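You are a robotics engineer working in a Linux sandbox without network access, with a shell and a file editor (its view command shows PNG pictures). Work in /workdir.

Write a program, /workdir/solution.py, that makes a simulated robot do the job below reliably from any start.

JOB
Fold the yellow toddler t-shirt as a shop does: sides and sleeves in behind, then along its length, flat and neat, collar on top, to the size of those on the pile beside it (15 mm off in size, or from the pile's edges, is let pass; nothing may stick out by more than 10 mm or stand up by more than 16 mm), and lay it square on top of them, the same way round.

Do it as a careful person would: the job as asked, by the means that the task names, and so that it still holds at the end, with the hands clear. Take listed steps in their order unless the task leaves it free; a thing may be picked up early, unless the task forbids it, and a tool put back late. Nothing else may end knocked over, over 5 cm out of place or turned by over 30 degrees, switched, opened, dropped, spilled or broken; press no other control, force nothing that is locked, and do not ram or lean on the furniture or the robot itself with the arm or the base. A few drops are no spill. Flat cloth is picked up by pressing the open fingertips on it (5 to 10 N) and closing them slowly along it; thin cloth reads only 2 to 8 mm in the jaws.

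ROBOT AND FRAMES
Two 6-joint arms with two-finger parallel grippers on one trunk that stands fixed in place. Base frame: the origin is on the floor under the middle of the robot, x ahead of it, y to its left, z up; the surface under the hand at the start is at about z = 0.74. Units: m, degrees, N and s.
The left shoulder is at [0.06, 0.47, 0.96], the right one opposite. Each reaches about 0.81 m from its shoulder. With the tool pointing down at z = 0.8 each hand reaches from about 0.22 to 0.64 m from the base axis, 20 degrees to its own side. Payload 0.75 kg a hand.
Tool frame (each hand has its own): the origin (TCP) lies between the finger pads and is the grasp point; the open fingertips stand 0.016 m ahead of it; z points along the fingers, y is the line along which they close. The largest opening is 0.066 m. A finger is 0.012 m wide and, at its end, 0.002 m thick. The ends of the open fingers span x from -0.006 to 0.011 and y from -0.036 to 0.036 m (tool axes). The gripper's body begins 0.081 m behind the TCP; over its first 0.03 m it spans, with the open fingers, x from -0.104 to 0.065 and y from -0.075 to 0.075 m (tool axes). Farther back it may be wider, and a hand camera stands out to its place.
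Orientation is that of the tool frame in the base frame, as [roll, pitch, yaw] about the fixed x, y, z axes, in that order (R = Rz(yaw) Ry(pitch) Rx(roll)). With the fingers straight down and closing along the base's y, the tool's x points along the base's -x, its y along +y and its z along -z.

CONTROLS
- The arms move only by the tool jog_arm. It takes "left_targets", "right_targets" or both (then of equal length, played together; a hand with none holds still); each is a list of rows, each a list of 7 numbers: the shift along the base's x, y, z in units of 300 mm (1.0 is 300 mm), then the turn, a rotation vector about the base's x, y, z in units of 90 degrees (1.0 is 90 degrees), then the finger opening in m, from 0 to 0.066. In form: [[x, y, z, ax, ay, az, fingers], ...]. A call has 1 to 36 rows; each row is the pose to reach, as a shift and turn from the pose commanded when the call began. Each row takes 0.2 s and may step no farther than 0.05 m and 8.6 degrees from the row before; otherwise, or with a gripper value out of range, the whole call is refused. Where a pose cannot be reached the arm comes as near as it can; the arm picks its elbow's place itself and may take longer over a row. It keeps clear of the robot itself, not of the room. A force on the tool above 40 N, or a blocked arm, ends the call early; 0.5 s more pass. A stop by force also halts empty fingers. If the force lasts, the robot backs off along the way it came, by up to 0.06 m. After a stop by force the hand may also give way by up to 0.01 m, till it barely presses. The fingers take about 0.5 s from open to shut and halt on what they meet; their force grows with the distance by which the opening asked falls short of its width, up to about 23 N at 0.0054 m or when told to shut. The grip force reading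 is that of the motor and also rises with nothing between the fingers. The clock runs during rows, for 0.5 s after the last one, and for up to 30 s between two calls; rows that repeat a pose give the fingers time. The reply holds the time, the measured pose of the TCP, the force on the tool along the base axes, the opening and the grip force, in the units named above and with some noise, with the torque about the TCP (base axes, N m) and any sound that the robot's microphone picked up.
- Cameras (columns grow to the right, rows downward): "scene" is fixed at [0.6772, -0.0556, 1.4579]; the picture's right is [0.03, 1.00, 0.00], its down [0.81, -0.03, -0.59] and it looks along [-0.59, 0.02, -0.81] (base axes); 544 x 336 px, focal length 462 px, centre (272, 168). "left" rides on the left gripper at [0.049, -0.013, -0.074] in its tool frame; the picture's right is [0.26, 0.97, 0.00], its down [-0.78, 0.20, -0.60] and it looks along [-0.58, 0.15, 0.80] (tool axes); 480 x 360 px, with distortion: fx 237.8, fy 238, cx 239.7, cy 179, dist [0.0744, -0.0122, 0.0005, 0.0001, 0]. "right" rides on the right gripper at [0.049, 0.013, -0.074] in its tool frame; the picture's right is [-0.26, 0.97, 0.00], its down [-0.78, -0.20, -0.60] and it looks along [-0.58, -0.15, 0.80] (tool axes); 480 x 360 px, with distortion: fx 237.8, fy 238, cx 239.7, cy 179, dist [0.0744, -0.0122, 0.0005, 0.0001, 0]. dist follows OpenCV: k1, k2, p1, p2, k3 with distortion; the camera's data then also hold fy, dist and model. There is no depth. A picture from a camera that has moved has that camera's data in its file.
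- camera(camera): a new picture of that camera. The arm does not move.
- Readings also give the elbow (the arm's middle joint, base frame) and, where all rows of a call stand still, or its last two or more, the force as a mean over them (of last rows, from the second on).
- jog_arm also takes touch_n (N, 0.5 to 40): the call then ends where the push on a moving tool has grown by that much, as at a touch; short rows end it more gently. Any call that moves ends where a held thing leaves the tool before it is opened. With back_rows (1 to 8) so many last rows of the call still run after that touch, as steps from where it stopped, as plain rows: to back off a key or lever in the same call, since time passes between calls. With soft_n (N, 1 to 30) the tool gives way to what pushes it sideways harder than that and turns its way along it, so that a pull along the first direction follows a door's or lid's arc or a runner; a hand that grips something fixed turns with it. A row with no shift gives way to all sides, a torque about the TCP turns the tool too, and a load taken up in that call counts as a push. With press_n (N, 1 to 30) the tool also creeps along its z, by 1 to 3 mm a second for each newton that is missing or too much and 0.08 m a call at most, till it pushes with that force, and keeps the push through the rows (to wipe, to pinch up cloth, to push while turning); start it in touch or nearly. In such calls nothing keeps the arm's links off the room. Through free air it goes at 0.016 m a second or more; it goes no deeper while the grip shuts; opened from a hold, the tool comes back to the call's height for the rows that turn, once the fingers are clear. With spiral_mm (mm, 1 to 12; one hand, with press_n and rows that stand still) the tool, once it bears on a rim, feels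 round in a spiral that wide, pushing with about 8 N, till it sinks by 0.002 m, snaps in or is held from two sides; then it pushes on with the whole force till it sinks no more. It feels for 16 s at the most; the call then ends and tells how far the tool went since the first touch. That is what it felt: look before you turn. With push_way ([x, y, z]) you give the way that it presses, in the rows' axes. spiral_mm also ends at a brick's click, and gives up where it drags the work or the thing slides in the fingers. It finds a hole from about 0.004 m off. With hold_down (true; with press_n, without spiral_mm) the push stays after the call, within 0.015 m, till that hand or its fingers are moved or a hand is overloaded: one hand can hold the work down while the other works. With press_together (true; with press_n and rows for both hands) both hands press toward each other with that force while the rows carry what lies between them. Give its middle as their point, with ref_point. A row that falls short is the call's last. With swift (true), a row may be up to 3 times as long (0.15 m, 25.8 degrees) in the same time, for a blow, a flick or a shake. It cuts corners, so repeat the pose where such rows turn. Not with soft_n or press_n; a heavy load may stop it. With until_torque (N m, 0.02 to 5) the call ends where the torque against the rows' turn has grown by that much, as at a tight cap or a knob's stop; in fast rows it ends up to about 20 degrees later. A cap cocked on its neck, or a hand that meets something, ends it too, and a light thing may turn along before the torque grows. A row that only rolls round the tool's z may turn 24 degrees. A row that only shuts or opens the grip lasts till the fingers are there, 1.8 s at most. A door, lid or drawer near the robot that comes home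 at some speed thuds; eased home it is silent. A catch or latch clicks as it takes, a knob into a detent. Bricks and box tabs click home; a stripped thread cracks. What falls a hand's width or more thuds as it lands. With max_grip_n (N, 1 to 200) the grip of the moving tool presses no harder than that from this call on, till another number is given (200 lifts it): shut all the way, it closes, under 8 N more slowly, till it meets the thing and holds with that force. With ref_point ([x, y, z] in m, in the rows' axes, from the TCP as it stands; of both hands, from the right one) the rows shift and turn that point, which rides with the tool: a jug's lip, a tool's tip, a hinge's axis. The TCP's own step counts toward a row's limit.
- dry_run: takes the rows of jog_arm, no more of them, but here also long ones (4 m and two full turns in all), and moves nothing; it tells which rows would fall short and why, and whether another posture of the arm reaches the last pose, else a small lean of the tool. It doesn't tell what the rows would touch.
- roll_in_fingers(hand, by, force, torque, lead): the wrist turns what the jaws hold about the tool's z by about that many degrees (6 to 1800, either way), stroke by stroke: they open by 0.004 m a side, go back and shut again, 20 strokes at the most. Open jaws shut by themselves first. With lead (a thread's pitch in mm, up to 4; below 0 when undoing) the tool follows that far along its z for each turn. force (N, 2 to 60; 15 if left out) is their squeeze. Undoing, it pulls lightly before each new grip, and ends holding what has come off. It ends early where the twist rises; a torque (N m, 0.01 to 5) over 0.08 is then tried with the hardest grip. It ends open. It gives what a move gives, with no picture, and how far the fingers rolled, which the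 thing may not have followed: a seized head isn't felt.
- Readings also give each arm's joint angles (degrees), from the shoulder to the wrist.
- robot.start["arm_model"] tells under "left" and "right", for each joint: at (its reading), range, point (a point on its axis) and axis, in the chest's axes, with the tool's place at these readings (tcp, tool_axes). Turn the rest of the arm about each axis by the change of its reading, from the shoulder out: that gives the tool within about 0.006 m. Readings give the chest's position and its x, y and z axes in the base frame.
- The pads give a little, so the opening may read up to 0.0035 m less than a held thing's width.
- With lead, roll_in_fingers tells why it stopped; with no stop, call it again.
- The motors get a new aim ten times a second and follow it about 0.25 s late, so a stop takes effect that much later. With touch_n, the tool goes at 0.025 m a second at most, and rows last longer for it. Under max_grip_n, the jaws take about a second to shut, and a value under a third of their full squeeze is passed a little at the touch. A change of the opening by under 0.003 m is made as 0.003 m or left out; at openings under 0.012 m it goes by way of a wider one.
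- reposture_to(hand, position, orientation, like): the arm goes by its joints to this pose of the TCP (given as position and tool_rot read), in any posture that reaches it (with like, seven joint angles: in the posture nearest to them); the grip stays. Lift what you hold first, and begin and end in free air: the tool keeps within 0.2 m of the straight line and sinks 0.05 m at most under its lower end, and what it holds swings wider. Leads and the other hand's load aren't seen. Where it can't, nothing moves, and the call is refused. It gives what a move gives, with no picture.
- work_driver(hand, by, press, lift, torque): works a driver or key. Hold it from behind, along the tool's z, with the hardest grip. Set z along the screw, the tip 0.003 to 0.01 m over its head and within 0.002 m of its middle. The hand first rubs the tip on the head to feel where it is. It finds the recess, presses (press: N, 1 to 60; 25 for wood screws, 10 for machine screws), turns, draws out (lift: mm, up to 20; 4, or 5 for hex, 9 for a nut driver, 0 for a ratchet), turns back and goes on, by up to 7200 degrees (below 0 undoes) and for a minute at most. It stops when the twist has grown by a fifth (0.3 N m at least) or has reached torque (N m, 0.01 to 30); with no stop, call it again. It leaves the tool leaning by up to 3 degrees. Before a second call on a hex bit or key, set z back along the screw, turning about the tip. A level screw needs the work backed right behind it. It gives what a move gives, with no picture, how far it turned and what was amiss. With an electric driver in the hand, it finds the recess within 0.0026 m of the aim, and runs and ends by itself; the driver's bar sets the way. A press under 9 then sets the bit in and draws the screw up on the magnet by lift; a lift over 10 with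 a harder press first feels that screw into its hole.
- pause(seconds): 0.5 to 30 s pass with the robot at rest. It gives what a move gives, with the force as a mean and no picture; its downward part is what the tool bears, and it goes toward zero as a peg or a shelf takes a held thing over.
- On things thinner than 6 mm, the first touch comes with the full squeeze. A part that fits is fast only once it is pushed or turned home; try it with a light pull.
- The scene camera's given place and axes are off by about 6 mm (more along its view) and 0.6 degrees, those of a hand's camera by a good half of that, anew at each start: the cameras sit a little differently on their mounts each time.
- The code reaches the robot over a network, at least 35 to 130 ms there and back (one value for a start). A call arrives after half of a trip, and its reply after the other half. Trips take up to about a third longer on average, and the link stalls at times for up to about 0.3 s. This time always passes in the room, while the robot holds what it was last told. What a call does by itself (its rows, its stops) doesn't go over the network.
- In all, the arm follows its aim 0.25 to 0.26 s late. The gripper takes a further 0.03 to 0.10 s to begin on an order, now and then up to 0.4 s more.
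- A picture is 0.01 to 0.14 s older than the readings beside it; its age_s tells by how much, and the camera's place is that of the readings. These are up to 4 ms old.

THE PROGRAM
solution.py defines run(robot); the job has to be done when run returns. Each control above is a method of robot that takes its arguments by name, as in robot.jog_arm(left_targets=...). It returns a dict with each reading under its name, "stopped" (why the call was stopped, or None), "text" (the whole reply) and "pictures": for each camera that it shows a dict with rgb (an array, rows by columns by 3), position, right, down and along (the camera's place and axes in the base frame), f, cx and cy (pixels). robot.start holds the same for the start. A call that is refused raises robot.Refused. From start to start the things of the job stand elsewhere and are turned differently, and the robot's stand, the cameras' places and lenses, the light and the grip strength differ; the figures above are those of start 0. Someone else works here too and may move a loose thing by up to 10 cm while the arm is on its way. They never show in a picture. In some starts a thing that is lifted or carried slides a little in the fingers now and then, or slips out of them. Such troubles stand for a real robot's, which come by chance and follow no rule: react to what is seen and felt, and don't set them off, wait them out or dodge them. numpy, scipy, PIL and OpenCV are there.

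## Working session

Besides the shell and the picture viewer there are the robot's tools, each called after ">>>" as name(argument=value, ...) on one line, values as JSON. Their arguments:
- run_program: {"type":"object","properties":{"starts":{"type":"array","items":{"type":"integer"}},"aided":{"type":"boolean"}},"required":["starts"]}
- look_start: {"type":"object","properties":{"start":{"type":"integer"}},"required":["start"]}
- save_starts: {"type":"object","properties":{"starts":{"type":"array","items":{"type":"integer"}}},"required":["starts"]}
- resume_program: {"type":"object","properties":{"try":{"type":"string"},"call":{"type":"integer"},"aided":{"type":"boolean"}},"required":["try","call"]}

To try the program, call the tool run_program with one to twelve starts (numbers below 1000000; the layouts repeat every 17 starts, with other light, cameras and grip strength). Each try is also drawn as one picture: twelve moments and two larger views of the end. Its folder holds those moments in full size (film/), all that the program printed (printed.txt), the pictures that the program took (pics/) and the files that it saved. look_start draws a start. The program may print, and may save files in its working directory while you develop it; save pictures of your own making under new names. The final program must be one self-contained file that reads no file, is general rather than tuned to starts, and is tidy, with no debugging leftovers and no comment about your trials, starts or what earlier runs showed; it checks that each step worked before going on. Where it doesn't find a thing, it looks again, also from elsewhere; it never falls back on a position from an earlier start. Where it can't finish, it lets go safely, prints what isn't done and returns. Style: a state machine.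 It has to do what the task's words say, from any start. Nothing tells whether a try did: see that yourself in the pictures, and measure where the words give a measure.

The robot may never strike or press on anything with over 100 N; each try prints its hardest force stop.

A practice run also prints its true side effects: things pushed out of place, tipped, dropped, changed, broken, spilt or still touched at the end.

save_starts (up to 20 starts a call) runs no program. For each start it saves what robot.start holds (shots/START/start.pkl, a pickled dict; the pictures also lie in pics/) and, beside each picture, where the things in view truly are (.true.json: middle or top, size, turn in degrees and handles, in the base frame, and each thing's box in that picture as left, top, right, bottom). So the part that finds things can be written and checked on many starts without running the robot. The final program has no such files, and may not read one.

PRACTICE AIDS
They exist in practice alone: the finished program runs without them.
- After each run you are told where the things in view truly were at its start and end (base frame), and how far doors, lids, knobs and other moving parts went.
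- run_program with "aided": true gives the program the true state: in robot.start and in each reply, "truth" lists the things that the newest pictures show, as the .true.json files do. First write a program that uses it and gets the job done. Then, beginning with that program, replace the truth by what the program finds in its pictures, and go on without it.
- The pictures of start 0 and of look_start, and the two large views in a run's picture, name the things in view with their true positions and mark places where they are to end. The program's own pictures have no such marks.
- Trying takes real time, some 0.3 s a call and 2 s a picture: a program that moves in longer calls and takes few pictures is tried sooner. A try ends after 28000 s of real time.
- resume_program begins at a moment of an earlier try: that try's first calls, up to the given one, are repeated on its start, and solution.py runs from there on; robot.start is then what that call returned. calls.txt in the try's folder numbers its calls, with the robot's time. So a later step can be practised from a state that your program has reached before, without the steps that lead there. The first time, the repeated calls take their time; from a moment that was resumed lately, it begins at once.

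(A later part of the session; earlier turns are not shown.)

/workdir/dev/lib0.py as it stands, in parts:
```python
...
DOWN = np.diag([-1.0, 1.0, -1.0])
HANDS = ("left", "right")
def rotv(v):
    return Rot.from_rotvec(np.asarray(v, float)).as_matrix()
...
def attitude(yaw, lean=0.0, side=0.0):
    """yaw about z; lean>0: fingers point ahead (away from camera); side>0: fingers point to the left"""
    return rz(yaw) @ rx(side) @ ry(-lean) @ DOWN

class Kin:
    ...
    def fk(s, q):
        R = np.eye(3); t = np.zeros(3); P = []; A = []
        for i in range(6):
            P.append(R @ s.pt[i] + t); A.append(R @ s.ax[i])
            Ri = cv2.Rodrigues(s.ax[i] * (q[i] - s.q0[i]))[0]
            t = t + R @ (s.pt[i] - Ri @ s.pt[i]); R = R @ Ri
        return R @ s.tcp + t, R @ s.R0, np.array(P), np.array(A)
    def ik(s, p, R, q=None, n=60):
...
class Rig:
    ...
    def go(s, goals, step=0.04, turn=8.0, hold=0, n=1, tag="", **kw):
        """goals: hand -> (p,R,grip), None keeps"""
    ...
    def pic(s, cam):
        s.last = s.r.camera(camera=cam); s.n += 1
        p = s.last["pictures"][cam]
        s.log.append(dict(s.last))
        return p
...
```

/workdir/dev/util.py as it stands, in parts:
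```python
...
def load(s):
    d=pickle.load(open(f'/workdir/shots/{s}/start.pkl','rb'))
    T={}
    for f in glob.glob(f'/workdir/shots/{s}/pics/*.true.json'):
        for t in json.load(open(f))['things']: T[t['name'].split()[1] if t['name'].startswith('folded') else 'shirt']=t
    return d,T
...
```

View /workdir/runs/003_start7/film.png

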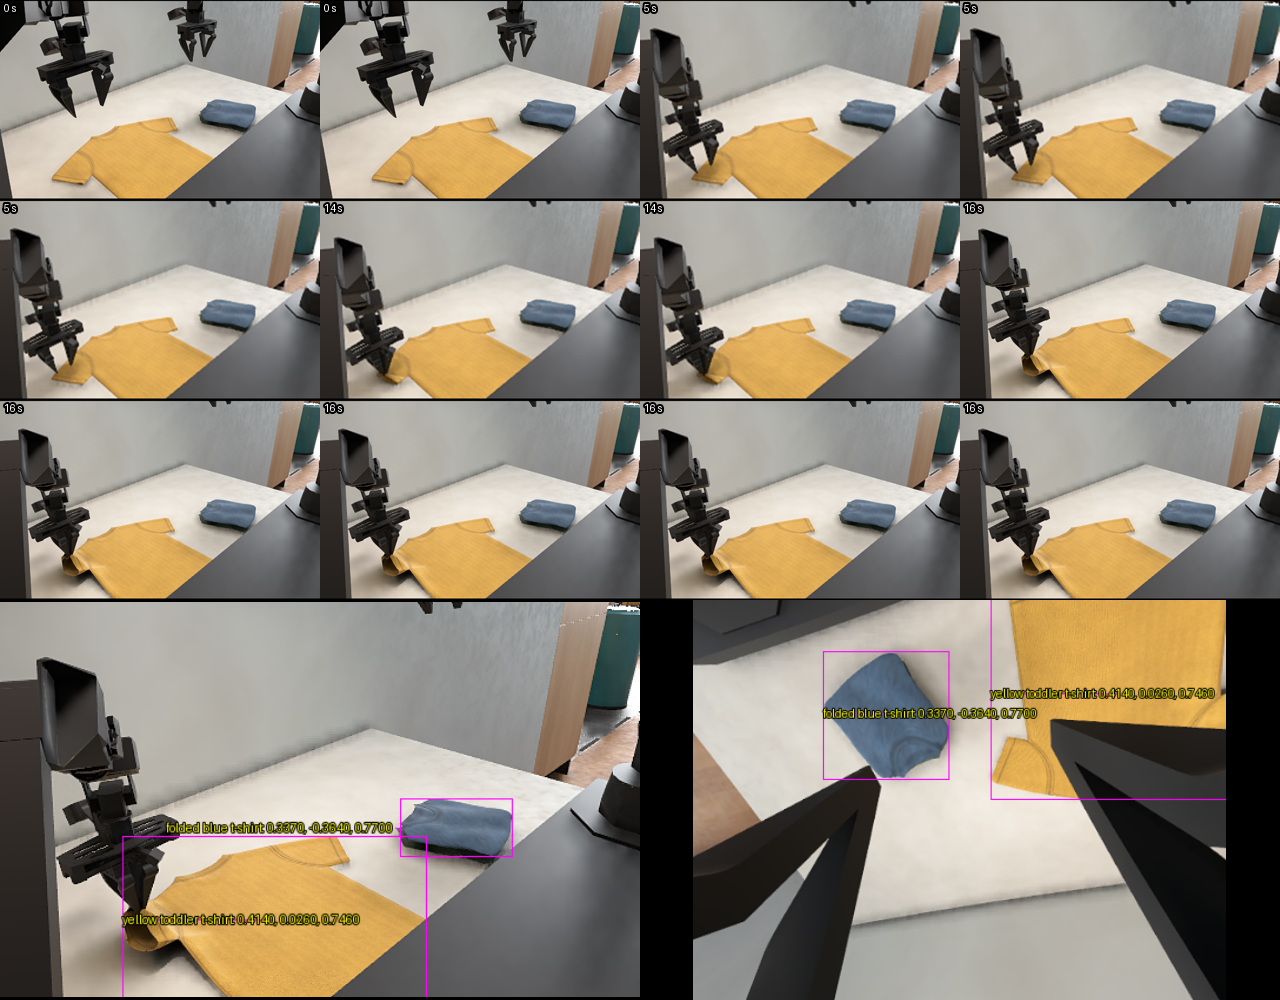

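```bash
cd /workdir/runs/003_start7/pics; cat > /workdir/dev/mont.py <<'E'
import sys, cv2, numpy as np
def mont(files, cols=3, h=360, out='/tmp/a.png'):
    ims=[]
    for f in files:
        i=cv2.imread(f) if isinstance(f,str) else f
        i=cv2.resize(i,(int(round(i.shape[1]*h/i.shape[0])),h),interpolation=cv2.INTER_AREA if h<i.shape[0] else cv2.INTER_CUBIC)
        if isinstance(f,str): cv2.putText(i,f.split('/')[-1][:-4],(4,14),0,0.5,(0,0,255),1)
        ims.append(i)
    rows=[np.hstack(ims[k:k+cols]) for k in range(0,len(ims),cols)]
    W=max(r.shape[1] for r in rows)
    cv2.imwrite(out,np.vstack([np.pad(r,((0,0),(0,W-r.shape[1]),(0,0))) for r in rows]))
if __name__=='__main__':
    mont(sys.argv[3:],int(sys.argv[1]),int(sys.argv[2]))
E
python3 /workdir/dev/mont.py 3 360 002_left.png 006_left.png 008_left.png 012_left.png 014_left.png 015_scene.png; ls -l --time-style=full-iso . ..| cut -c24-
```

```text
t    276 1970-01-01 00:00:00.000000000 +0000 000_left.json
t 272341 1970-01-01 00:00:00.000000000 +0000 000_left.png
t    277 1970-01-01 00:00:00.000000000 +0000 000_right.json
t 212611 1970-01-01 00:00:00.000000000 +0000 000_right.png
t    200 1970-01-01 00:00:00.000000000 +0000 000_scene.json
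t 280202 1970-01-01 00:00:00.000000000 +0000 000_scene.png
t    276 1970-01-01 00:00:00.000000000 +0000 002_left.json
t 269457 1970-01-01 00:00:00.000000000 +0000 002_left.png
t    279 1970-01-01 00:00:00.000000000 +0000 003_right.json
t 215324 1970-01-01 00:00:00.000000000 +0000 003_right.png
t    275 1970-01-01 00:00:00.000000000 +0000 006_left.json
t 266543 1970-01-01 00:00:00.000000000 +0000 006_left.png
t    274 1970-01-01 00:00:00.000000000 +0000 008_left.json
t 264844 1970-01-01 00:00:00.000000000 +0000 008_left.png
t    275 1970-01-01 00:00:00.000000000 +0000 012_left.json
t 263032 1970-01-01 00:00:00.000000000 +0000 012_left.png
t    275 1970-01-01 00:00:00.000000000 +0000 014_left.json
t 269030 1970-01-01 00:00:00.000000000 +0000 014_left.png
t    200 1970-01-01 00:00:00.000000000 +0000 015_scene.json
t 272957 1970-01-01 00:00:00.000000000 +0000 015_scene.png



t     210 1970-01-01 00:00:00.000000000 +0000 calls.txt
t    4096 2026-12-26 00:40:15.923147888 +0000 film
t  936207 1970-01-01 00:00:00.000000000 +0000 film.png
t 3682668 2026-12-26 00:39:51.591103021 +0000 log.pkl
t    4096 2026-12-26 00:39:51.581462976 +0000 pics
t    6680 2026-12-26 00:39:43.687146347 +0000 printed.txt
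t    5928 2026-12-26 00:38:15.155142114 +0000 solution.py
```

View /tmp/a.png

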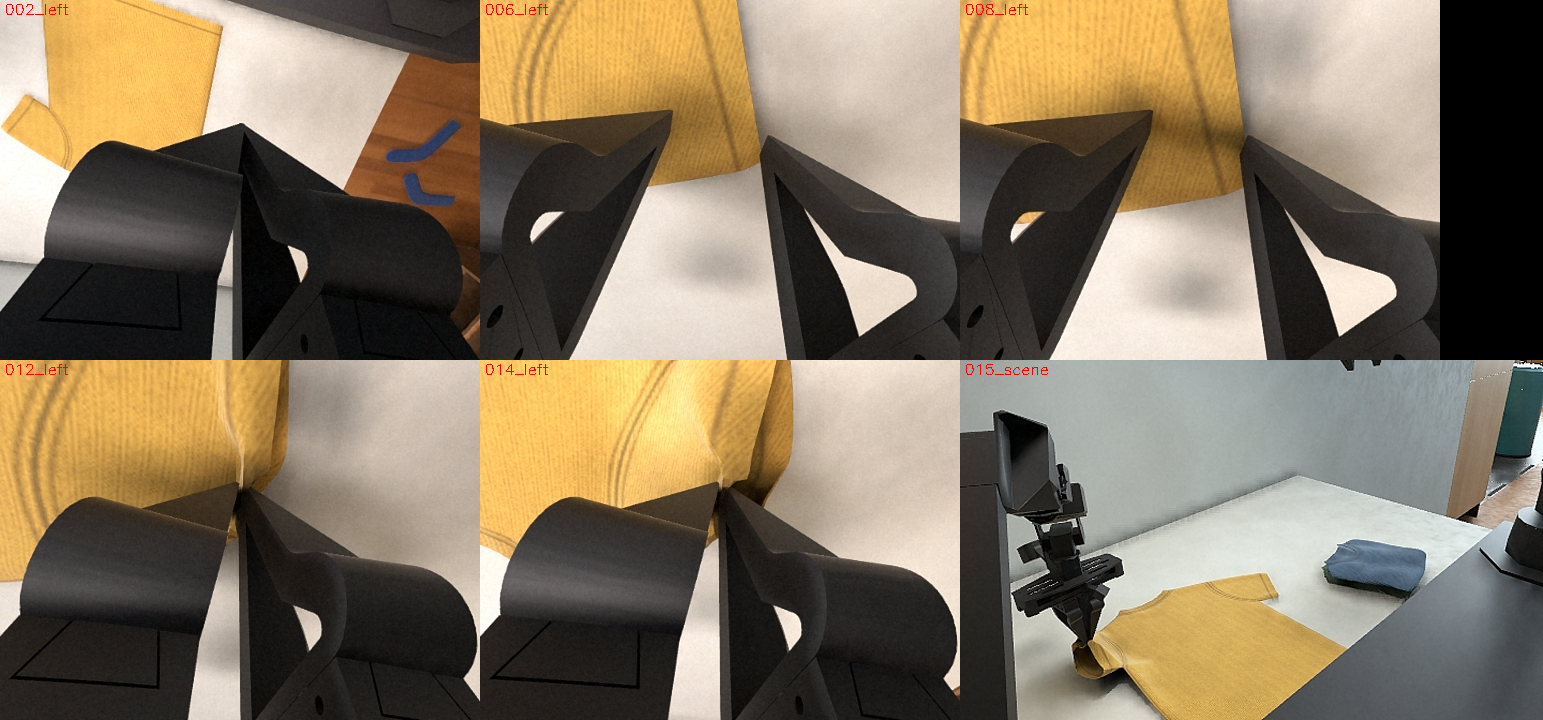

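```bash
cd /workdir/dev; cat > e2.py <<'E'
def run(robot):
    g = Rig(robot)
    st = robot.start
    K = {h: Kin(st["arm_model"][h], np.array([0, 0, 0.96])) for h in HANDS}
    for h in HANDS: g.cmd[h] = (g.cmd[h][0], DOWN)
    rng = np.random.default_rng(1)
    rec = []
    def sample(h, centre):
        sg = 1 if h == "left" else -1
        while True:
            p = np.array([rng.uniform(0.28, 0.55), sg * (rng.uniform(-0.05, 0.2) if centre else rng.uniform(0.3, 0.42)), rng.uniform(0.88, 1.15)])
            R = attitude(-sg * rng.uniform(-30, 90), rng.uniform(-25, 25), rng.uniform(-15, 15))
            q, e = K[h].ik(p, R)
            if e > 1e-3 or q[2] > math.radians(115) or abs(q[4]) > math.radians(118) or q[4] < 0.3: continue
            cam = p + R @ [0.049, 0, -0.074]
            d = R @ np.array([-0.3, 0, 0.95]); hit = cam + d * (0.74 - cam[2]) / d[2]
            if np.linalg.norm(hit[:2] - [0.43, 0.02]) < (0.13 if centre else 0.24): return p, R, 0.066
    for i in range(20):
        goals = {h: sample(h, (i // 5) % 2 == (h == "left")) for h in HANDS}
        g.go(goals, hold=1, tag=str(i))
        rec.append(dict(cmd=dict(g.cmd), read={k: v for k, v in g.last.items() if k != "pictures"}, pics={h: g.pic(h) for h in HANDS}))
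        if i % 2:
            for k in range(2):
                g.go({h: (g.cmd[h][0] + rng.normal(0, 0.008, 3), None, None) for h in HANDS}, tag="small")
                rec.append(dict(cmd=dict(g.cmd), read={k: v for k, v in g.last.items() if k != "pictures"}))
    pickle.dump((rec, st), open("rec.pkl", "wb"))
E
cat lib0.py e2.py > ../solution.py
```

```text
(no output)
```

>>> run_program(starts=[7,24,3], aided=true)

```text
start 7: the program ran to its end; ended at 68 s after 80 calls; force stops 0; side effects: none; picture: runs/004_start7/film.png
truly, at the start (base frame, m): yellow toddler t-shirt middle [0.411, 0.018, 0.742], its own corners (two of the hem, then the upper outer ends) [[0.202, -0.127, 0.742], [0.21, 0.174, 0.742], [0.518, 0.245, 0.743], [0.506, -0.215, 0.743]], the middle of its top edge [0.591, 0.013, 0.742], 100% lying open; folded blue t-shirt middle [0.337, -0.364, 0.77], turned -73.0 degrees; folded green t-shirt middle [0.345, -0.364, 0.75], turned -75.0 degrees
truly, at the end (base frame, m): yellow toddler t-shirt middle [0.411, 0.018, 0.742], its own corners (two of the hem, then the upper outer ends) [[0.202, -0.127, 0.742], [0.21, 0.174, 0.742], [0.518, 0.245, 0.743], [0.506, -0.215, 0.743]], the middle of its top edge [0.591, 0.013, 0.742], 100% lying open; folded blue t-shirt middle [0.337, -0.364, 0.77], turned -73.0 degrees; folded green t-shirt middle [0.345, -0.364, 0.75], turned -75.0 degrees
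=0.2
[63 small] t=54.7 stop=None
    l p=[0.4911, 0.0623, 0.9567] err=[-0.5, 17.6, -11.8] rerr=[0.7, 0.9, -1.2] F=[-1.0, 1.8, 0.2] o=0.066 g=0.0
    r p=[0.3171, -0.3475, 1.0918] err=[-2.1, 1.4, 1.5] rerr=[-0.6, 1.1, 0.2] F=[-2.7, -0.2, -0.9] o=0.066 g=0.0
[64 small] t=55.5 stop=None
    l p=[0.496, 0.0657, 0.9493] err=[-5.9, 14.0, -11.7] rerr=[0.9, 1.2, -1.3] F=[-0.8, 0.7, 0.6] o=0.066 g=0.1
    r p=[0.3107, -0.3503, 1.0895] err=[2.4, -0.8, 2.9] rerr=[-0.5, 0.9, 0.1] F=[2.1, 1.3, 1.2] o=0.066 g=0.0
[65 16] t=57.9 stop=None
    l p=[0.4241, 0.0617, 0.9372] err=[-0.8, 17.5, -20.3] rerr=[1.6, 1.3, -0.8] F=[3.6, -3.7, 0.8] o=0.066 g=0.0
    r p=[0.4122, -0.3369, 1.0515] err=[-2.8, -1.2, 1.3] rerr=[-0.3, 1.0, 0.7] F=[-3.7, -0.9, -1.3] o=0.066 g=0.0
[68 17] t=60.2 stop=None
    l p=[0.3515, 0.0584, 1.0905] err=[0.2, 19.0, -17.4] rerr=[1.3, 0.6, -1.4] F=[-2.0, 3.8, -3.4] o=0.066 g=0.0
    r p=[0.5176, -0.329, 1.0256] err=[-0.7, -2.2, -1.8] rerr=[-0.4, 1.4, -0.4] F=[-4.4, -0.9, -1.0] o=0.066 g=0.1
[71 small] t=61.2 stop=None
    l p=[0.339, 0.0563, 1.0895] err=[-0.2, 14.9, -18.7] rerr=[1.2, 0.8, -1.5] F=[3.7, -4.2, 2.4] o=0.066 g=0.0
    r p=[0.5196, -0.3288, 1.0237] err=[0.6, 2.6, 3.2] rerr=[-0.2, 0.8, 0.2] F=[1.0, 0.0, 1.0] o=0.066 g=0.0
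[72 small] t=62.2 stop=None
    l p=[0.343, 0.0604, 1.0816] err=[-2.8, 11.1, -17.9] rerr=[1.3, 0.7, -1.4] F=[3.8, -5.3, 2.1] o=0.066 g=0.1
    r p=[0.5214, -0.3305, 1.0171] err=[-2.2, 2.1, -0.5] rerr=[-0.4, 1.5, 0.3] F=[-4.1, 0.4, -2.0] o=0.066 g=0.0
[73 18] t=64.2 stop=None
    l p=[0.4581, 0.1558, 0.9156] err=[-6.4, 17.7, -7.4] rerr=[0.2, 0.4, -1.0] F=[-1.4, 1.0, 0.2] o=0.066 g=0.1
    r p=[0.4067, -0.3247, 1.0116] err=[3.7, -0.9, -2.2] rerr=[-0.8, 1.2, 0.4] F=[3.7, 0.0, 0.6] o=0.066 g=0.1
[76 19] t=66.5 stop=None
    l p=[0.307, 0.0324, 0.9951] err=[-3.5, 16.8, -26.5] rerr=[1.8, 1.1, -1.4] F=[0.6, 0.9, -2.5] o=0.066 g=0.0
    r p=[0.5482, -0.3857, 1.1013] err=[0.3, 0.2, -0.3] rerr=[-0.2, 1.3, 0.8] F=[-6.8, -0.3, -3.5] o=0.066 g=0.1
[79 small] t=67.6 stop=None
    l p=[0.304, 0.0341, 1.0011] err=[2.0, 15.0, -19.6] rerr=[1.0, 0.5, -1.1] F=[2.4, -4.0, 1.7] o=0.066 g=0.1
    r p=[0.5579, -0.3858, 1.0977] err=[-6.2, -6.6, 0.2] rerr=[-0.2, 1.3, 0.2] F=[-1.1, 0.5, -0.6] o=0.066 g=0.1
[80 small] t=68.4 stop=None
    l p=[0.3045, 0.0312, 1.0075] err=[-0.8, 19.4, -11.9] rerr=[0.6, 0.2, -1.1] F=[-2.8, 5.1, -1.7] o=0.066 g=0.0
    r p=[0.5581, -0.3857, 1.0979] err=[-7.7, -7.7, -2.1] rerr=[-0.1, 1.2, 0.2] F=[0.2, 0.0, 0.5] o=0.066 g=0.0

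start 24: the program ran to its end; ended at 66 s after 80 calls; force stops 0; side effects: none; picture: runs/004_start24/film.png
truly, at the start (base frame, m): yellow toddler t-shirt middle [0.411, 0.018, 0.742], its own corners (two of the hem, then the upper outer ends) [[0.202, -0.127, 0.742], [0.21, 0.174, 0.742], [0.518, 0.245, 0.743], [0.506, -0.215, 0.743]], the middle of its top edge [0.591, 0.013, 0.742], 100% lying open; folded blue t-shirt middle [0.337, -0.364, 0.77], turned -73.0 degrees; folded green t-shirt middle [0.345, -0.364, 0.75], turned -75.0 degrees
truly, at the end (base frame, m): yellow toddler t-shirt middle [0.411, 0.018, 0.742], its own corners (two of the hem, then the upper outer ends) [[0.202, -0.127, 0.742], [0.21, 0.174, 0.742], [0.518, 0.245, 0.743], [0.506, -0.215, 0.743]], the middle of its top edge [0.591, 0.013, 0.742], 100% lying open; folded blue t-shirt middle [0.337, -0.364, 0.77], turned -73.0 degrees; folded green t-shirt middle [0.345, -0.364, 0.75], turned -75.0 degrees
 g=0.0
[63 small] t=53.0 stop=None
    l p=[0.4889, 0.0614, 0.959] err=[-2.7, 16.7, -9.5] rerr=[0.8, 0.9, -1.2] F=[-2.5, 2.5, -0.1] o=0.066 g=0.1
    r p=[0.318, -0.3475, 1.0914] err=[-1.2, 1.4, 1.1] rerr=[-0.5, 1.2, -0.1] F=[-2.1, -0.9, -1.6] o=0.066 g=0.1
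[64 small] t=53.9 stop=None
    l p=[0.4955, 0.063, 0.9556] err=[-6.4, 11.3, -5.4] rerr=[0.3, 0.3, -1.3] F=[0.3, 0.7, 1.1] o=0.066 g=0.1
    r p=[0.3125, -0.3496, 1.0909] err=[4.2, -0.1, 4.3] rerr=[-0.4, 1.1, -0.1] F=[2.1, -0.4, 1.5] o=0.066 g=0.0
[65 16] t=56.1 stop=None
    l p=[0.4234, 0.0608, 0.9386] err=[-1.5, 16.6, -18.9] rerr=[1.7, 1.6, -0.6] F=[3.6, -3.8, -0.5] o=0.066 g=0.0
    r p=[0.4133, -0.3344, 1.051] err=[-1.7, 1.3, 0.8] rerr=[-0.5, 1.2, 0.7] F=[-2.9, 0.0, -1.1] o=0.066 g=0.0
[68 17] t=58.3 stop=None
    l p=[0.3497, 0.054, 1.0988] err=[-1.6, 14.6, -9.1] rerr=[1.3, 0.5, -1.3] F=[-3.2, 5.2, -3.2] o=0.066 g=0.1
    r p=[0.5169, -0.329, 1.0257] err=[-1.4, -2.2, -1.7] rerr=[-0.3, 1.4, -0.4] F=[-5.0, -2.2, -1.7] o=0.066 g=0.1
[71 small] t=59.3 stop=None
    l p=[0.3412, 0.0527, 1.0934] err=[2.0, 11.3, -14.8] rerr=[1.5, 0.8, -1.2] F=[3.4, -5.8, 3.3] o=0.066 g=0.1
    r p=[0.5195, -0.3284, 1.0239] err=[0.5, 3.0, 3.4] rerr=[-0.1, 0.6, 0.2] F=[0.5, 0.9, 1.3] o=0.066 g=0.2
[72 small] t=60.1 stop=None
    l p=[0.3429, 0.0575, 1.0847] err=[-2.9, 8.2, -14.8] rerr=[1.5, 1.0, -1.2] F=[3.9, -5.5, 2.6] o=0.066 g=0.1
    r p=[0.5213, -0.329, 1.0164] err=[-2.3, 3.6, -1.2] rerr=[-0.2, 1.3, 0.2] F=[-5.2, -1.0, -2.1] o=0.066 g=0.1
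[73 18] t=62.1 stop=None
    l p=[0.458, 0.1531, 0.9171] err=[-6.5, 15.0, -5.9] rerr=[0.6, 0.7, -1.0] F=[-3.0, 2.3, -0.1] o=0.066 g=0.0
    r p=[0.4072, -0.3245, 1.0124] err=[4.2, -0.7, -1.4] rerr=[-0.7, 1.3, 0.3] F=[3.6, 0.8, -0.2] o=0.066 g=0.1
[76 19] t=64.4 stop=None
    l p=[0.306, 0.0305, 1.0006] err=[-4.5, 14.9, -21.0] rerr=[2.0, 1.1, -1.0] F=[-0.8, 0.6, -2.5] o=0.066 g=0.0
    r p=[0.5505, -0.3837, 1.1016] err=[2.6, 2.2, 0.0] rerr=[-0.4, 1.3, 0.3] F=[-5.4, -0.5, -3.0] o=0.066 g=0.0
[79 small] t=65.4 stop=None
    l p=[0.3018, 0.0325, 1.0048] err=[-0.2, 13.4, -15.9] rerr=[1.4, 0.7, -1.0] F=[2.9, -4.3, 1.3] o=0.066 g=0.0
    r p=[0.5564, -0.3835, 1.0994] err=[-7.7, -4.3, 1.9] rerr=[-0.3, 1.4, 0.0] F=[-2.4, 0.9, -0.3] o=0.066 g=0.0
[80 small] t=66.2 stop=None
    l p=[0.3026, 0.029, 1.0099] err=[-2.7, 17.2, -9.5] rerr=[0.9, 0.4, -0.9] F=[-2.5, 5.2, -1.8] o=0.066 g=0.1
    r p=[0.5564, -0.3835, 1.0997] err=[-9.4, -5.5, -0.3] rerr=[-0.3, 1.4, 0.0] F=[-1.3, 1.0, 0.1] o=0.066 g=0.1

start 3: the program ran to its end; ended at 63 s after 80 calls; force stops 0; side effects: none; picture: runs/004_start3/film.png
truly, at the start (base frame, m): yellow toddler t-shirt middle [0.436, 0.039, 0.742], its own corners (two of the hem, then the upper outer ends) [[0.209, -0.076, 0.742], [0.258, 0.221, 0.742], [0.573, 0.25, 0.743], [0.498, -0.204, 0.743]], the middle of its top edge [0.613, 0.01, 0.742], 100% lying open; folded blue t-shirt middle [0.5, -0.384, 0.77], turned -70.0 degrees; folded green t-shirt middle [0.508, -0.385, 0.75], turned -73.0 degrees
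truly, at the end (base frame, m): yellow toddler t-shirt middle [0.436, 0.039, 0.742], its own corners (two of the hem, then the upper outer ends) [[0.209, -0.076, 0.742], [0.258, 0.221, 0.742], [0.573, 0.25, 0.743], [0.498, -0.204, 0.743]], the middle of its top edge [0.613, 0.01, 0.742], 100% lying open; folded blue t-shirt middle [0.5, -0.384, 0.77], turned -70.0 degrees; folded green t-shirt middle [0.508, -0.385, 0.75], turned -73.0 degrees
.5 stop=None
    l p=[0.4899, 0.0598, 0.9526] err=[-1.7, 15.1, -15.9] rerr=[0.9, 1.0, -0.1] F=[-2.4, 1.9, 0.8] o=0.0661 g=0.0
    r p=[0.3163, -0.3494, 1.0903] err=[-2.9, -0.5, -0.0] rerr=[-0.4, 1.1, 0.1] F=[-1.8, -1.0, -2.2] o=0.0661 g=0.1
[64 small] t=51.3 stop=None
    l p=[0.4957, 0.0633, 0.9451] err=[-6.2, 11.6, -15.9] rerr=[1.0, 1.0, -0.1] F=[-1.8, 1.2, 0.0] o=0.0661 g=0.0
    r p=[0.3119, -0.3511, 1.0903] err=[3.6, -1.6, 3.7] rerr=[-0.2, 1.0, 0.2] F=[3.0, 0.0, 1.9] o=0.0661 g=0.0
[65 16] t=53.5 stop=None
    l p=[0.4224, 0.0592, 0.9342] err=[-2.5, 15.0, -23.3] rerr=[1.8, 1.8, 0.3] F=[3.3, -2.8, 0.6] o=0.0661 g=0.0
    r p=[0.4114, -0.3347, 1.0505] err=[-3.6, 1.0, 0.3] rerr=[-0.4, 1.2, 0.8] F=[-2.9, -0.6, -1.8] o=0.0661 g=0.0
[68 17] t=55.6 stop=None
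    l p=[0.3507, 0.0527, 1.096] err=[-0.6, 13.3, -11.9] rerr=[1.3, 0.6, -0.4] F=[-3.7, 5.2, -3.7] o=0.0661 g=0.0
    r p=[0.5165, -0.3291, 1.0262] err=[-1.8, -2.3, -1.2] rerr=[-0.3, 1.5, -0.3] F=[-5.2, -0.7, -2.3] o=0.0661 g=0.1
[71 small] t=56.5 stop=None
    l p=[0.3407, 0.0515, 1.0887] err=[1.5, 10.1, -19.5] rerr=[1.8, 1.1, -0.3] F=[3.2, -5.1, 3.3] o=0.0661 g=0.0
    r p=[0.5185, -0.3282, 1.0247] err=[-0.5, 3.2, 4.2] rerr=[-0.1, 0.8, 0.3] F=[1.1, 0.8, 1.0] o=0.0661 g=0.1
[72 small] t=57.2 stop=None
    l p=[0.3436, 0.0578, 1.0805] err=[-2.2, 8.5, -19.0] rerr=[1.8, 1.1, -0.1] F=[2.1, -5.3, 1.7] o=0.0661 g=0.1
    r p=[0.5202, -0.3292, 1.0188] err=[-3.4, 3.4, 1.2] rerr=[-0.2, 1.2, 0.4] F=[-1.8, -0.8, -0.5] o=0.0661 g=0.0
[73 18] t=59.2 stop=None
    l p=[0.46, 0.1527, 0.911] err=[-4.5, 14.6, -12.0] rerr=[1.1, 0.8, 0.1] F=[-2.4, 1.3, -0.7] o=0.0661 g=0.1
    r p=[0.4051, -0.3271, 1.0122] err=[2.1, -3.3, -1.6] rerr=[-0.4, 1.2, 0.4] F=[3.5, -0.1, 0.4] o=0.0661 g=0.1
[76 19] t=61.3 stop=None
    l p=[0.3068, 0.0281, 1.0003] err=[-3.7, 12.5, -21.3] rerr=[1.9, 1.0, -0.4] F=[0.0, 0.7, -1.9] o=0.0661 g=0.0
    r p=[0.55, -0.384, 1.1028] err=[2.1, 1.9, 1.2] rerr=[0.0, 1.0, 0.6] F=[-6.6, 0.1, -3.1] o=0.0661 g=0.0
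[79 small] t=62.2 stop=None
    l p=[0.3018, 0.0306, 1.0004] err=[-0.2, 11.5, -20.3] rerr=[1.8, 1.0, -0.2] F=[2.2, -4.1, 1.1] o=0.0661 g=0.1
    r p=[0.5558, -0.3839, 1.1004] err=[-8.3, -4.7, 2.9] rerr=[0.1, 1.0, 0.3] F=[-5.5, 0.7, -1.9] o=0.0661 g=0.0
[80 small] t=63.0 stop=None
    l p=[0.3029, 0.0268, 1.0076] err=[-2.4, 15.0, -11.8] rerr=[1.2, 0.6, -0.1] F=[-2.8, 4.7, -0.6] o=0.0661 g=0.2
    r p=[0.5559, -0.3847, 1.1015] err=[-9.9, -6.7, 1.5] rerr=[-0.2, 1.1, 0.2] F=[-1.2, -0.5, -0.9] o=0.0661 g=0.0
```

```bash
ls -l --time-style=full-iso /workdir/runs/*/{solution.py,printed.txt}
```

```text
-rw-r--r-- 1 agent agent 6680 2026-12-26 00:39:43.687146347 +0000 /workdir/runs/003_start7/printed.txt
-rw-r--r-- 1 agent agent 5928 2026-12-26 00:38:15.155142114 +0000 /workdir/runs/003_start7/solution.py
-rw-r--r-- 1 agent agent 9899 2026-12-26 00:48:57.228970173 +0000 /workdir/runs/004_start24/printed.txt
-rw-r--r-- 1 agent agent 6259 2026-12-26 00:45:24.726704111 +0000 /workdir/runs/004_start24/solution.py
-rw-r--r-- 1 agent agent 9990 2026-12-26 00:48:50.249754423 +0000 /workdir/runs/004_start3/printed.txt
-rw-r--r-- 1 agent agent 6259 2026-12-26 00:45:24.102462630 +0000 /workdir/runs/004_start3/solution.py
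-rw-r--r-- 1 agent agent 9906 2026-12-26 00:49:01.038835910 +0000 /workdir/runs/004_start7/printed.txt
-rw-r--r-- 1 agent agent 6259 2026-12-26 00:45:24.869133243 +0000 /workdir/runs/004_start7/solution.py
```

```bash
cd /workdir/dev; cat > fitservo.py <<'E'
from lib0 import *
from scipy.optimize import least_squares
np.set_printoptions(precision=3,suppress=True,linewidth=200)
for s in [7,24,3]:
    rec,st=pickle.load(open(f'/workdir/runs/004_start{s}/rec.pkl','rb'))
    for h in HANDS:
        K=Kin(st['arm_model'][h],np.array([0,0,0.96]))
        qm=np.array([np.radians(np.array(r['read'][h+'_joint angles'])[[0,1,3,4,5,6]]) for r in rec])
        pm=np.array([r['read'][h+'_position'] for r in rec])
        fke=np.array([K.fk(q)[0] for q in qm])-pm
        # gravity lever features
        def grav(q):
            p,R,P,A=K.fk(q); m=[(0.5*(P[1]+P[2]),0.8,1),(0.5*(P[2]+P[4]),0.9,3),(P[4]+0.09*R[:,2],0.8,5)]
            t=np.zeros(6)
            for c,mass,last in m:
                for j in range(last+1): t[j]+=np.cross(c-P[j],[0,0,-9.8*mass])@A[j]
            return t
        G=np.array([grav(q) for q in qm])
        def qc(x): return np.array([K.ik(r['cmd'][h][0]+x[:3],rotv(x[3:])@r['cmd'][h][1],q)[0] for r,q in zip(rec,qm)])
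        def fit(x,pr=False):
            Q=qc(x); E=qm-Q; res=[]
            for j in range(6):
                d=np.zeros(len(Q)); s_=0
                for i in range(1,len(Q)):
                    s_=np.clip(s_+(Q[i,j]-Q[i-1,j])/np.radians(0.4),-1,1); d[i]=s_
                A=np.c_[G[:,j],d][1:]; c=np.linalg.lstsq(A,E[1:,j],rcond=None)[0]; r=E[1:,j]-A@c; res.append(r)
                if pr: print('   j',j,'deg/Nm, fric',np.degrees(c),'rms',np.degrees(r.std()).round(2),'meanG',G[:,j].mean().round(2),'Emean',np.degrees(E[:,j].mean()).round(2),np.degrees(E[:,j].std()).round(2))
            return np.concatenate(res)
        r=least_squares(fit,np.zeros(6),diff_step=None,x_scale=0.01,max_nfev=4,jac=lambda x:np.array([(fit(x+0.003*e)-fit(x))/0.003 for e in np.eye(6)]).T)
        print(s,h,'fk err',np.abs(fke).max(0)*1000,'offset',r.x[:3]*1000,np.degrees(r.x[3:])); fit(r.x,True)
E
time python3 fitservo.py
```

```text
7 left fk err [0.43  0.565 0.725] offset [ 2.748 11.81  -4.486] [0.143 0.766 0.471]
   j 0 deg/Nm, fric [ 0.    -0.803] rms 0.72 meanG 0.0 Emean 1.42 0.87
   j 1 deg/Nm, fric [0.112 0.036] rms 1.46 meanG 6.76 Emean 0.75 1.47
   j 2 deg/Nm, fric [-0.312  0.4  ] rms 3.27 meanG 3.63 Emean -1.19 3.25
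   j 3 deg/Nm, fric [0.568 0.215] rms 0.36 meanG -0.09 Emean -0.3 0.34
   j 4 deg/Nm, fric [1.213 0.087] rms 1.95 meanG 0.04 Emean 1.04 1.91
   j 5 deg/Nm, fric [-9963.428    -0.444] rms 1.29 meanG -0.0 Emean 0.61 1.53
7 right fk err [0.589 0.536 0.755] offset [-3.47  -3.927  4.37 ] [-0.657  0.98  -0.185]
   j 0 deg/Nm, fric [ 0.    -0.315] rms 0.27 meanG 0.0 Emean 0.24 0.39
   j 1 deg/Nm, fric [ 0.213 -0.574] rms 0.51 meanG 6.47 Emean 1.37 0.79
   j 2 deg/Nm, fric [-0.239 -0.47 ] rms 1.03 meanG 3.63 Emean -0.88 1.1
   j 3 deg/Nm, fric [-1.918 -0.255] rms 0.25 meanG -0.09 Emean 0.06 0.46
   j 4 deg/Nm, fric [-1.597 -0.196] rms 0.58 meanG 0.07 Emean -0.17 0.63
   j 5 deg/Nm, fric [383.477  -0.344] rms 0.31 meanG 0.0 Emean -0.07 0.47
24 left fk err [0.687 0.481 0.783] offset [ 3.046 14.159 -3.44 ] [0.882 1.164 1.362]
   j 0 deg/Nm, fric [ 0.    -0.818] rms 0.62 meanG 0.0 Emean 1.55 0.77
   j 1 deg/Nm, fric [ 0.082 -0.229] rms 1.02 meanG 6.76 Emean 0.52 1.06
   j 2 deg/Nm, fric [-0.241  0.222] rms 2.33 meanG 3.63 Emean -0.93 2.32
   j 3 deg/Nm, fric [-1.772  0.075] rms 0.29 meanG -0.09 Emean 0.08 0.4
   j 4 deg/Nm, fric [-0.822  0.026] rms 1.34 meanG 0.03 Emean 0.53 1.34
   j 5 deg/Nm, fric [-707.447   -0.441] rms 1.13 meanG 0.0 Emean -0.28 1.22
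24 right fk err [0.614 0.655 0.767] offset [0.551 1.649 8.523] [ 0.358  0.026 -0.119]
   j 0 deg/Nm, fric [ 0.    -0.252] rms 0.17 meanG 0.0 Emean 0.05 0.29
   j 1 deg/Nm, fric [ 0.196 -0.557] rms 0.43 meanG 6.49 Emean 1.25 0.78
   j 2 deg/Nm, fric [-0.006 -0.39 ] rms 1.23 meanG 3.62 Emean -0.07 1.28
   j 3 deg/Nm, fric [ 1.565 -0.022] rms 0.29 meanG -0.09 Emean -0.28 0.3
   j 4 deg/Nm, fric [1.266 0.027] rms 0.84 meanG 0.07 Emean 0.51 0.8
   j 5 deg/Nm, fric [3470.945   -0.227] rms 0.36 meanG -0.0 Emean -0.08 0.45
3 left fk err [0.512 0.483 0.798] offset [ 2.845  9.581 -3.713] [0.152 0.58  0.57 ]
   j 0 deg/Nm, fric [ 0.    -0.637] rms 0.51 meanG 0.0 Emean 1.16 0.62
   j 1 deg/Nm, fric [ 0.111 -0.154] rms 1.18 meanG 6.76 Emean 0.68 1.23
   j 2 deg/Nm, fric [-0.241  0.343] rms 2.55 meanG 3.63 Emean -0.92 2.54
   j 3 deg/Nm, fric [0.75  0.173] rms 0.29 meanG -0.09 Emean -0.25 0.25
   j 4 deg/Nm, fric [3.    0.068] rms 1.47 meanG 0.03 Emean 1.11 1.41
   j 5 deg/Nm, fric [3921.491   -0.422] rms 0.69 meanG 0.0 Emean 0.51 0.82
3 right fk err [0.831 0.51  0.779] offset [ 1.615 -1.26   8.706] [ 0.05  -0.323 -0.041]
   j 0 deg/Nm, fric [ 0.    -0.291] rms 0.2 meanG 0.0 Emean 0.17 0.33
   j 1 deg/Nm, fric [ 0.145 -0.689] rms 0.49 meanG 6.45 Emean 0.94 0.85
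   j 2 deg/Nm, fric [ 0.145 -0.628] rms 1.13 meanG 3.62 Emean 0.49 1.28
   j 3 deg/Nm, fric [-0.297 -0.139] rms 0.3 meanG -0.09 Emean 0.16 0.31
   j 4 deg/Nm, fric [ 1.945 -0.126] rms 0.72 meanG 0.07 Emean 0.29 0.72
   j 5 deg/Nm, fric [1688.838   -0.329] rms 0.37 meanG -0.0 Emean -0.01 0.5
real	0m10.539s
user	0m10.439s
sys	0m0.158s
```

```bash
cd /workdir/dev; python3 - <<'E'
import pickle,cv2,numpy as np
from mont import mont
rec,st=pickle.load(open('/workdir/runs/004_start3/rec.pkl','rb'))
ims=[r['pics'][h]['rgb'][...,::-1] for h in ['left','right'] for r in [r for r in rec if 'pics' in r][::2]]
mont(ims,5,225)
E
```

```text
(no output)
```

View /tmp/a.png

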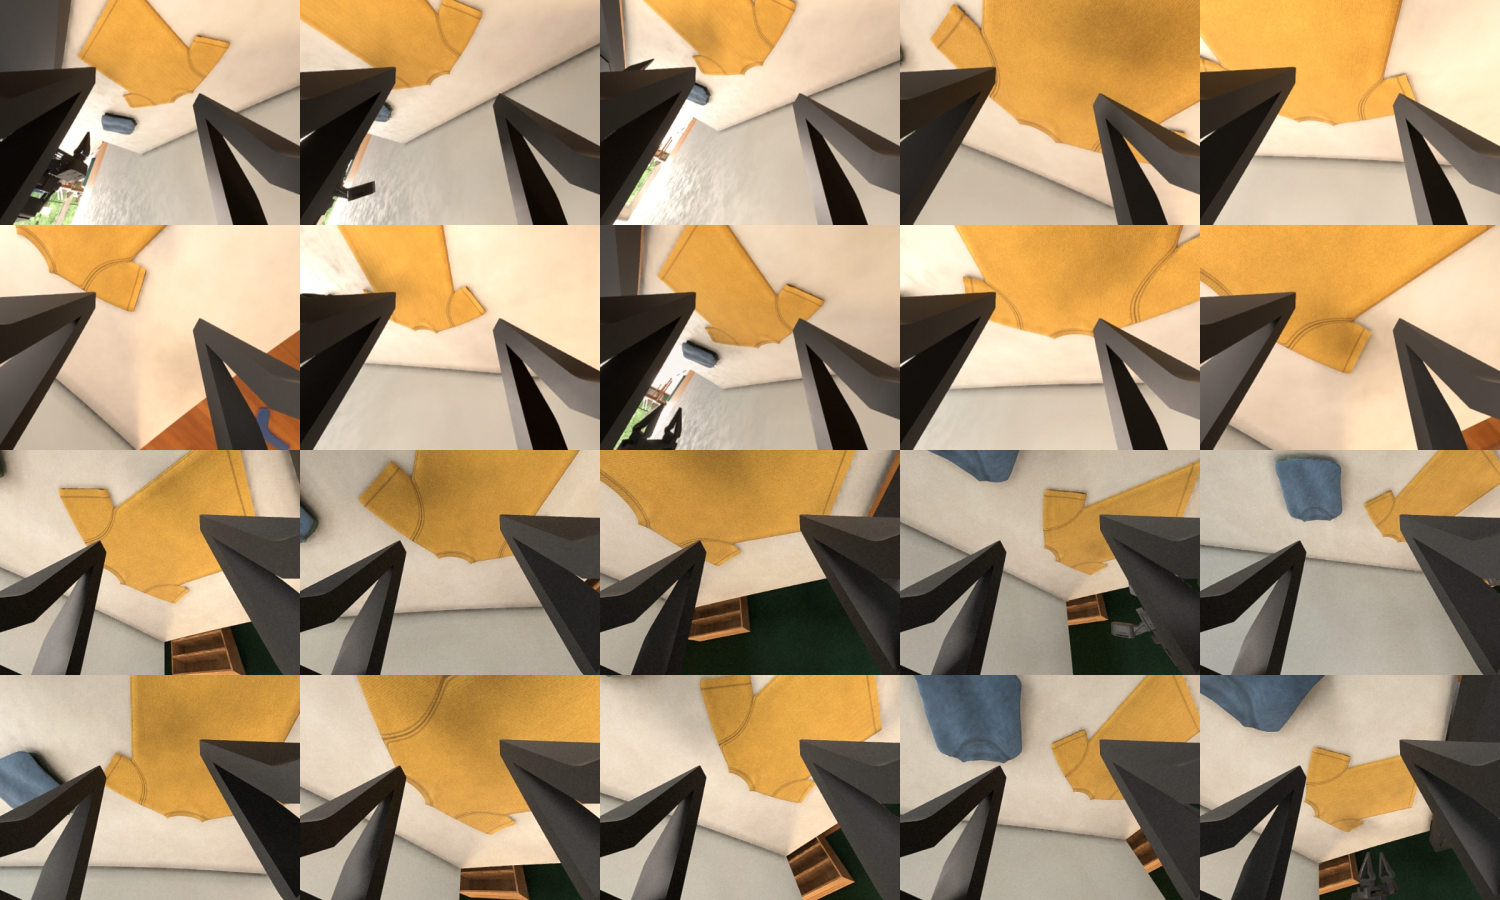

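```bash
cd /workdir/dev; python3 - <<'E'
from lib0 import *
np.set_printoptions(precision=1,suppress=True,linewidth=200)
rec,st=pickle.load(open(f'/workdir/runs/004_start3/rec.pkl','rb'))
K={h:Kin(st['arm_model'][h],np.array([0,0,0.96])) for h in HANDS}
prev=None
for r in rec[:30]:
    o=''
    for h in HANDS[1:]:
        qm=np.radians(np.array(r['read'][h+'_joint angles'])[[0,1,3,4,5,6]])
        qc,e=K[h].ik(r['cmd'][h][0]+[0,0,0.006],r['cmd'][h][1],qm)
        o+=f"{1000*(np.array(r['read'][h+'_position'])-r['cmd'][h][0])} E={np.degrees(qm-qc)} d={np.degrees(qc-prev) if prev is not None else ''} "
        prev=qc
    print(o,[l[:150] for l in r['read']['text'].split('\n') if 'reach' in l or 'clear' in l or 'row' in l])
E
```

```text
[ 2.2 -1.7 -4. ] E=[-0.4  1.4 -0.1  0.1  0.3  0.1] d=  []
[ 0.1 -4.1 -1.3] E=[-0.3  0.3  1.   0.2  0.2  0.2] d=[  6.1  23.1 -39.2 -14.2  29.2 -14.5]  []
[ 1.7 -2.2 -9.4] E=[-0.3  1.6  0.4 -0.   0.1 -0.3] d=[ 0.8 -1.2  4.2  0.2 -2.6  1.6]  []
[ 2.2 -0.7 -8.9] E=[-0.2  1.7  0.  -0.   0.1 -0.7] d=[ 0.5 -2.   3.   0.1 -0.7  0.7]  []
[  1.    1.  -11.3] E=[ 0.2  2.1 -0.4 -0.3  0.4 -0.6] d=[-22.3  -1.6  -1.2  27.7 -11.6  33.5]  []
[-0.5 -1.1 -5.8] E=[-0.1  0.9  0.8  0.2 -0.1 -0.8] d=[ 16.1  -0.4  -1.3 -20.3  12.7   7.9]  []
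[-2.   3.1 -7.9] E=[ 0.4  1.9 -0.4  0.1  0.5 -0.6] d=[-0.5 -1.4  3.2  0.  -1.8 -0.2]  []
[-4.1 -0.2 -1.3] E=[ 0.3  0.3  0.8  0.2  0.2 -0.1] d=[-0.4  1.9 -4.5 -0.1  2.5 -0.8]  []
[-4.8 -4.7 -2.5] E=[ 0.1 -0.1  1.6 -0.3  0.1 -0.1] d=[-10.1   3.4   9.6  26.9 -30.7 -68.5]  []
[-1.3 -0.  -0.8] E=[-0.   0.3  0.9  0.3  0.1  0.4] d=[-36.2   3.1 -29.7  -2.8  44.  -28.3]  []
[-0.6  2.  -0.5] E=[ 0.2  0.9 -0.2  0.3  0.7  0.6] d=[-0.2 -0.3  0.8 -0.1 -0.5 -0.4]  []
[ 2.2  1.9 -2.8] E=[ 0.   1.6 -1.   0.4  0.6  0.5] d=[-1.4 -0.6  0.7 -0.   0.3 -1.3]  []
[ 0.7 -5.4 -0.4] E=[-0.7  0.9 -0.1 -0.5  0.9 -0.8] d=[  5.9 -40.3  71.4   5.4 -49.   13.4]  []
[-3.9  1.2  0.4] E=[ 0.2  0.1  0.9  0.   0.3 -0.6] d=[-12.3   1.6 -15.6  -1.   23.5   6.2]  []
[-4.7  0.5  0. ] E=[0.1 0.  1.1 0.  0.4 0. ] d=[-0.4  1.5 -1.3  0.  -0.1 -0.5]  []
[-3.2  0.2  0.1] E=[ 0.2  0.2  0.8 -0.1  0.3  0.1] d=[-1.7  0.2 -0.9  0.1  1.2 -1.4]  []
[ 2.2 -2.   6.6] E=[-0.6  0.6 -0.5  0.1  0.4 -0.6] d=[  1.2 -31.8  18.5  -2.4   1.8  23. ]  []
[-1.8 -2.8  0.9] E=[-0.4  0.3  0.3  0.2  0.9 -0.6] d=[ 27.    8.6  -0.2 -13.3 -15.1  14.7]  []
[ 0.7 -1.5  0. ] E=[-0.4  0.6  0.3  0.3  0.5 -0.7] d=[ 2.3  1.2 -4.8 -1.   3.5  2.6]  []
[ 0.2  1.3 -0.3] E=[ 0.2  0.9  0.2 -0.   0.5 -0. ] d=[-1.9 -0.1 -3.   0.7  3.3 -1.7]  []
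[ 1.1 -3.5 -2. ] E=[-0.3 -0.   1.8 -0.2 -0.4 -0.7] d=[ 24.3  73.4 -76.4   2.5  33.3  64.2]  []
[ -3.6  -1.3 -11.8] E=[ 0.2  1.9 -0.1 -0.   0.6 -0.1] d=[  0.1 -18.9  56.3   3.1 -66.4 -58.7]  []
[ -3.1   1.  -12. ] E=[ 0.4  2.1 -0.4 -0.1  0.3  0. ] d=[-0.7 -1.9  0.5  0.1  1.5 -0.5]  []
[-4.7 -4.  -4.3] E=[ 0.1  0.2  1.2  0.2  0.  -0.8] d=[ 0.2  2.1 -5.5 -0.6  3.3  1. ]  []
[-2.2  0.4  0. ] E=[ 0.1  0.7 -0.1  0.4  0.4 -0.1] d=[ -6.2  -0.3   4.8 -12.2   5.4  -7.1]  []
[ 0.1 -1.2 -6.1] E=[-0.   1.6 -0.4 -0.3  0.5 -0.4] d=[ 9.5 -6.8  6.8  5.2  0.1 33.2]  []
[-3.   0.  -7.6] E=[ 0.4  1.6 -0.1 -0.4  0.2  0.3] d=[-1.5 -0.  -0.4  0.4  0.4 -1.7]  []
[-2.2  1.9 -7.7] E=[ 0.5  1.8 -0.3 -0.3  0.1  0.3] d=[-0.5 -1.7  1.3  0.1  0.4 -0.6]  []
[-0.3 -2.6  0.3] E=[-0.2  0.7 -0.2 -0.1  1.   0.1] d=[-23.3  15.7 -50.   12.4  45.6 -36.5]  []
[1.1 1.4 3.2] E=[ 0.1  0.9 -0.3  0.2  0.5  0.1] d=[ -6.  -59.1  69.8 -10.6 -20.1 -15.3]  []
```

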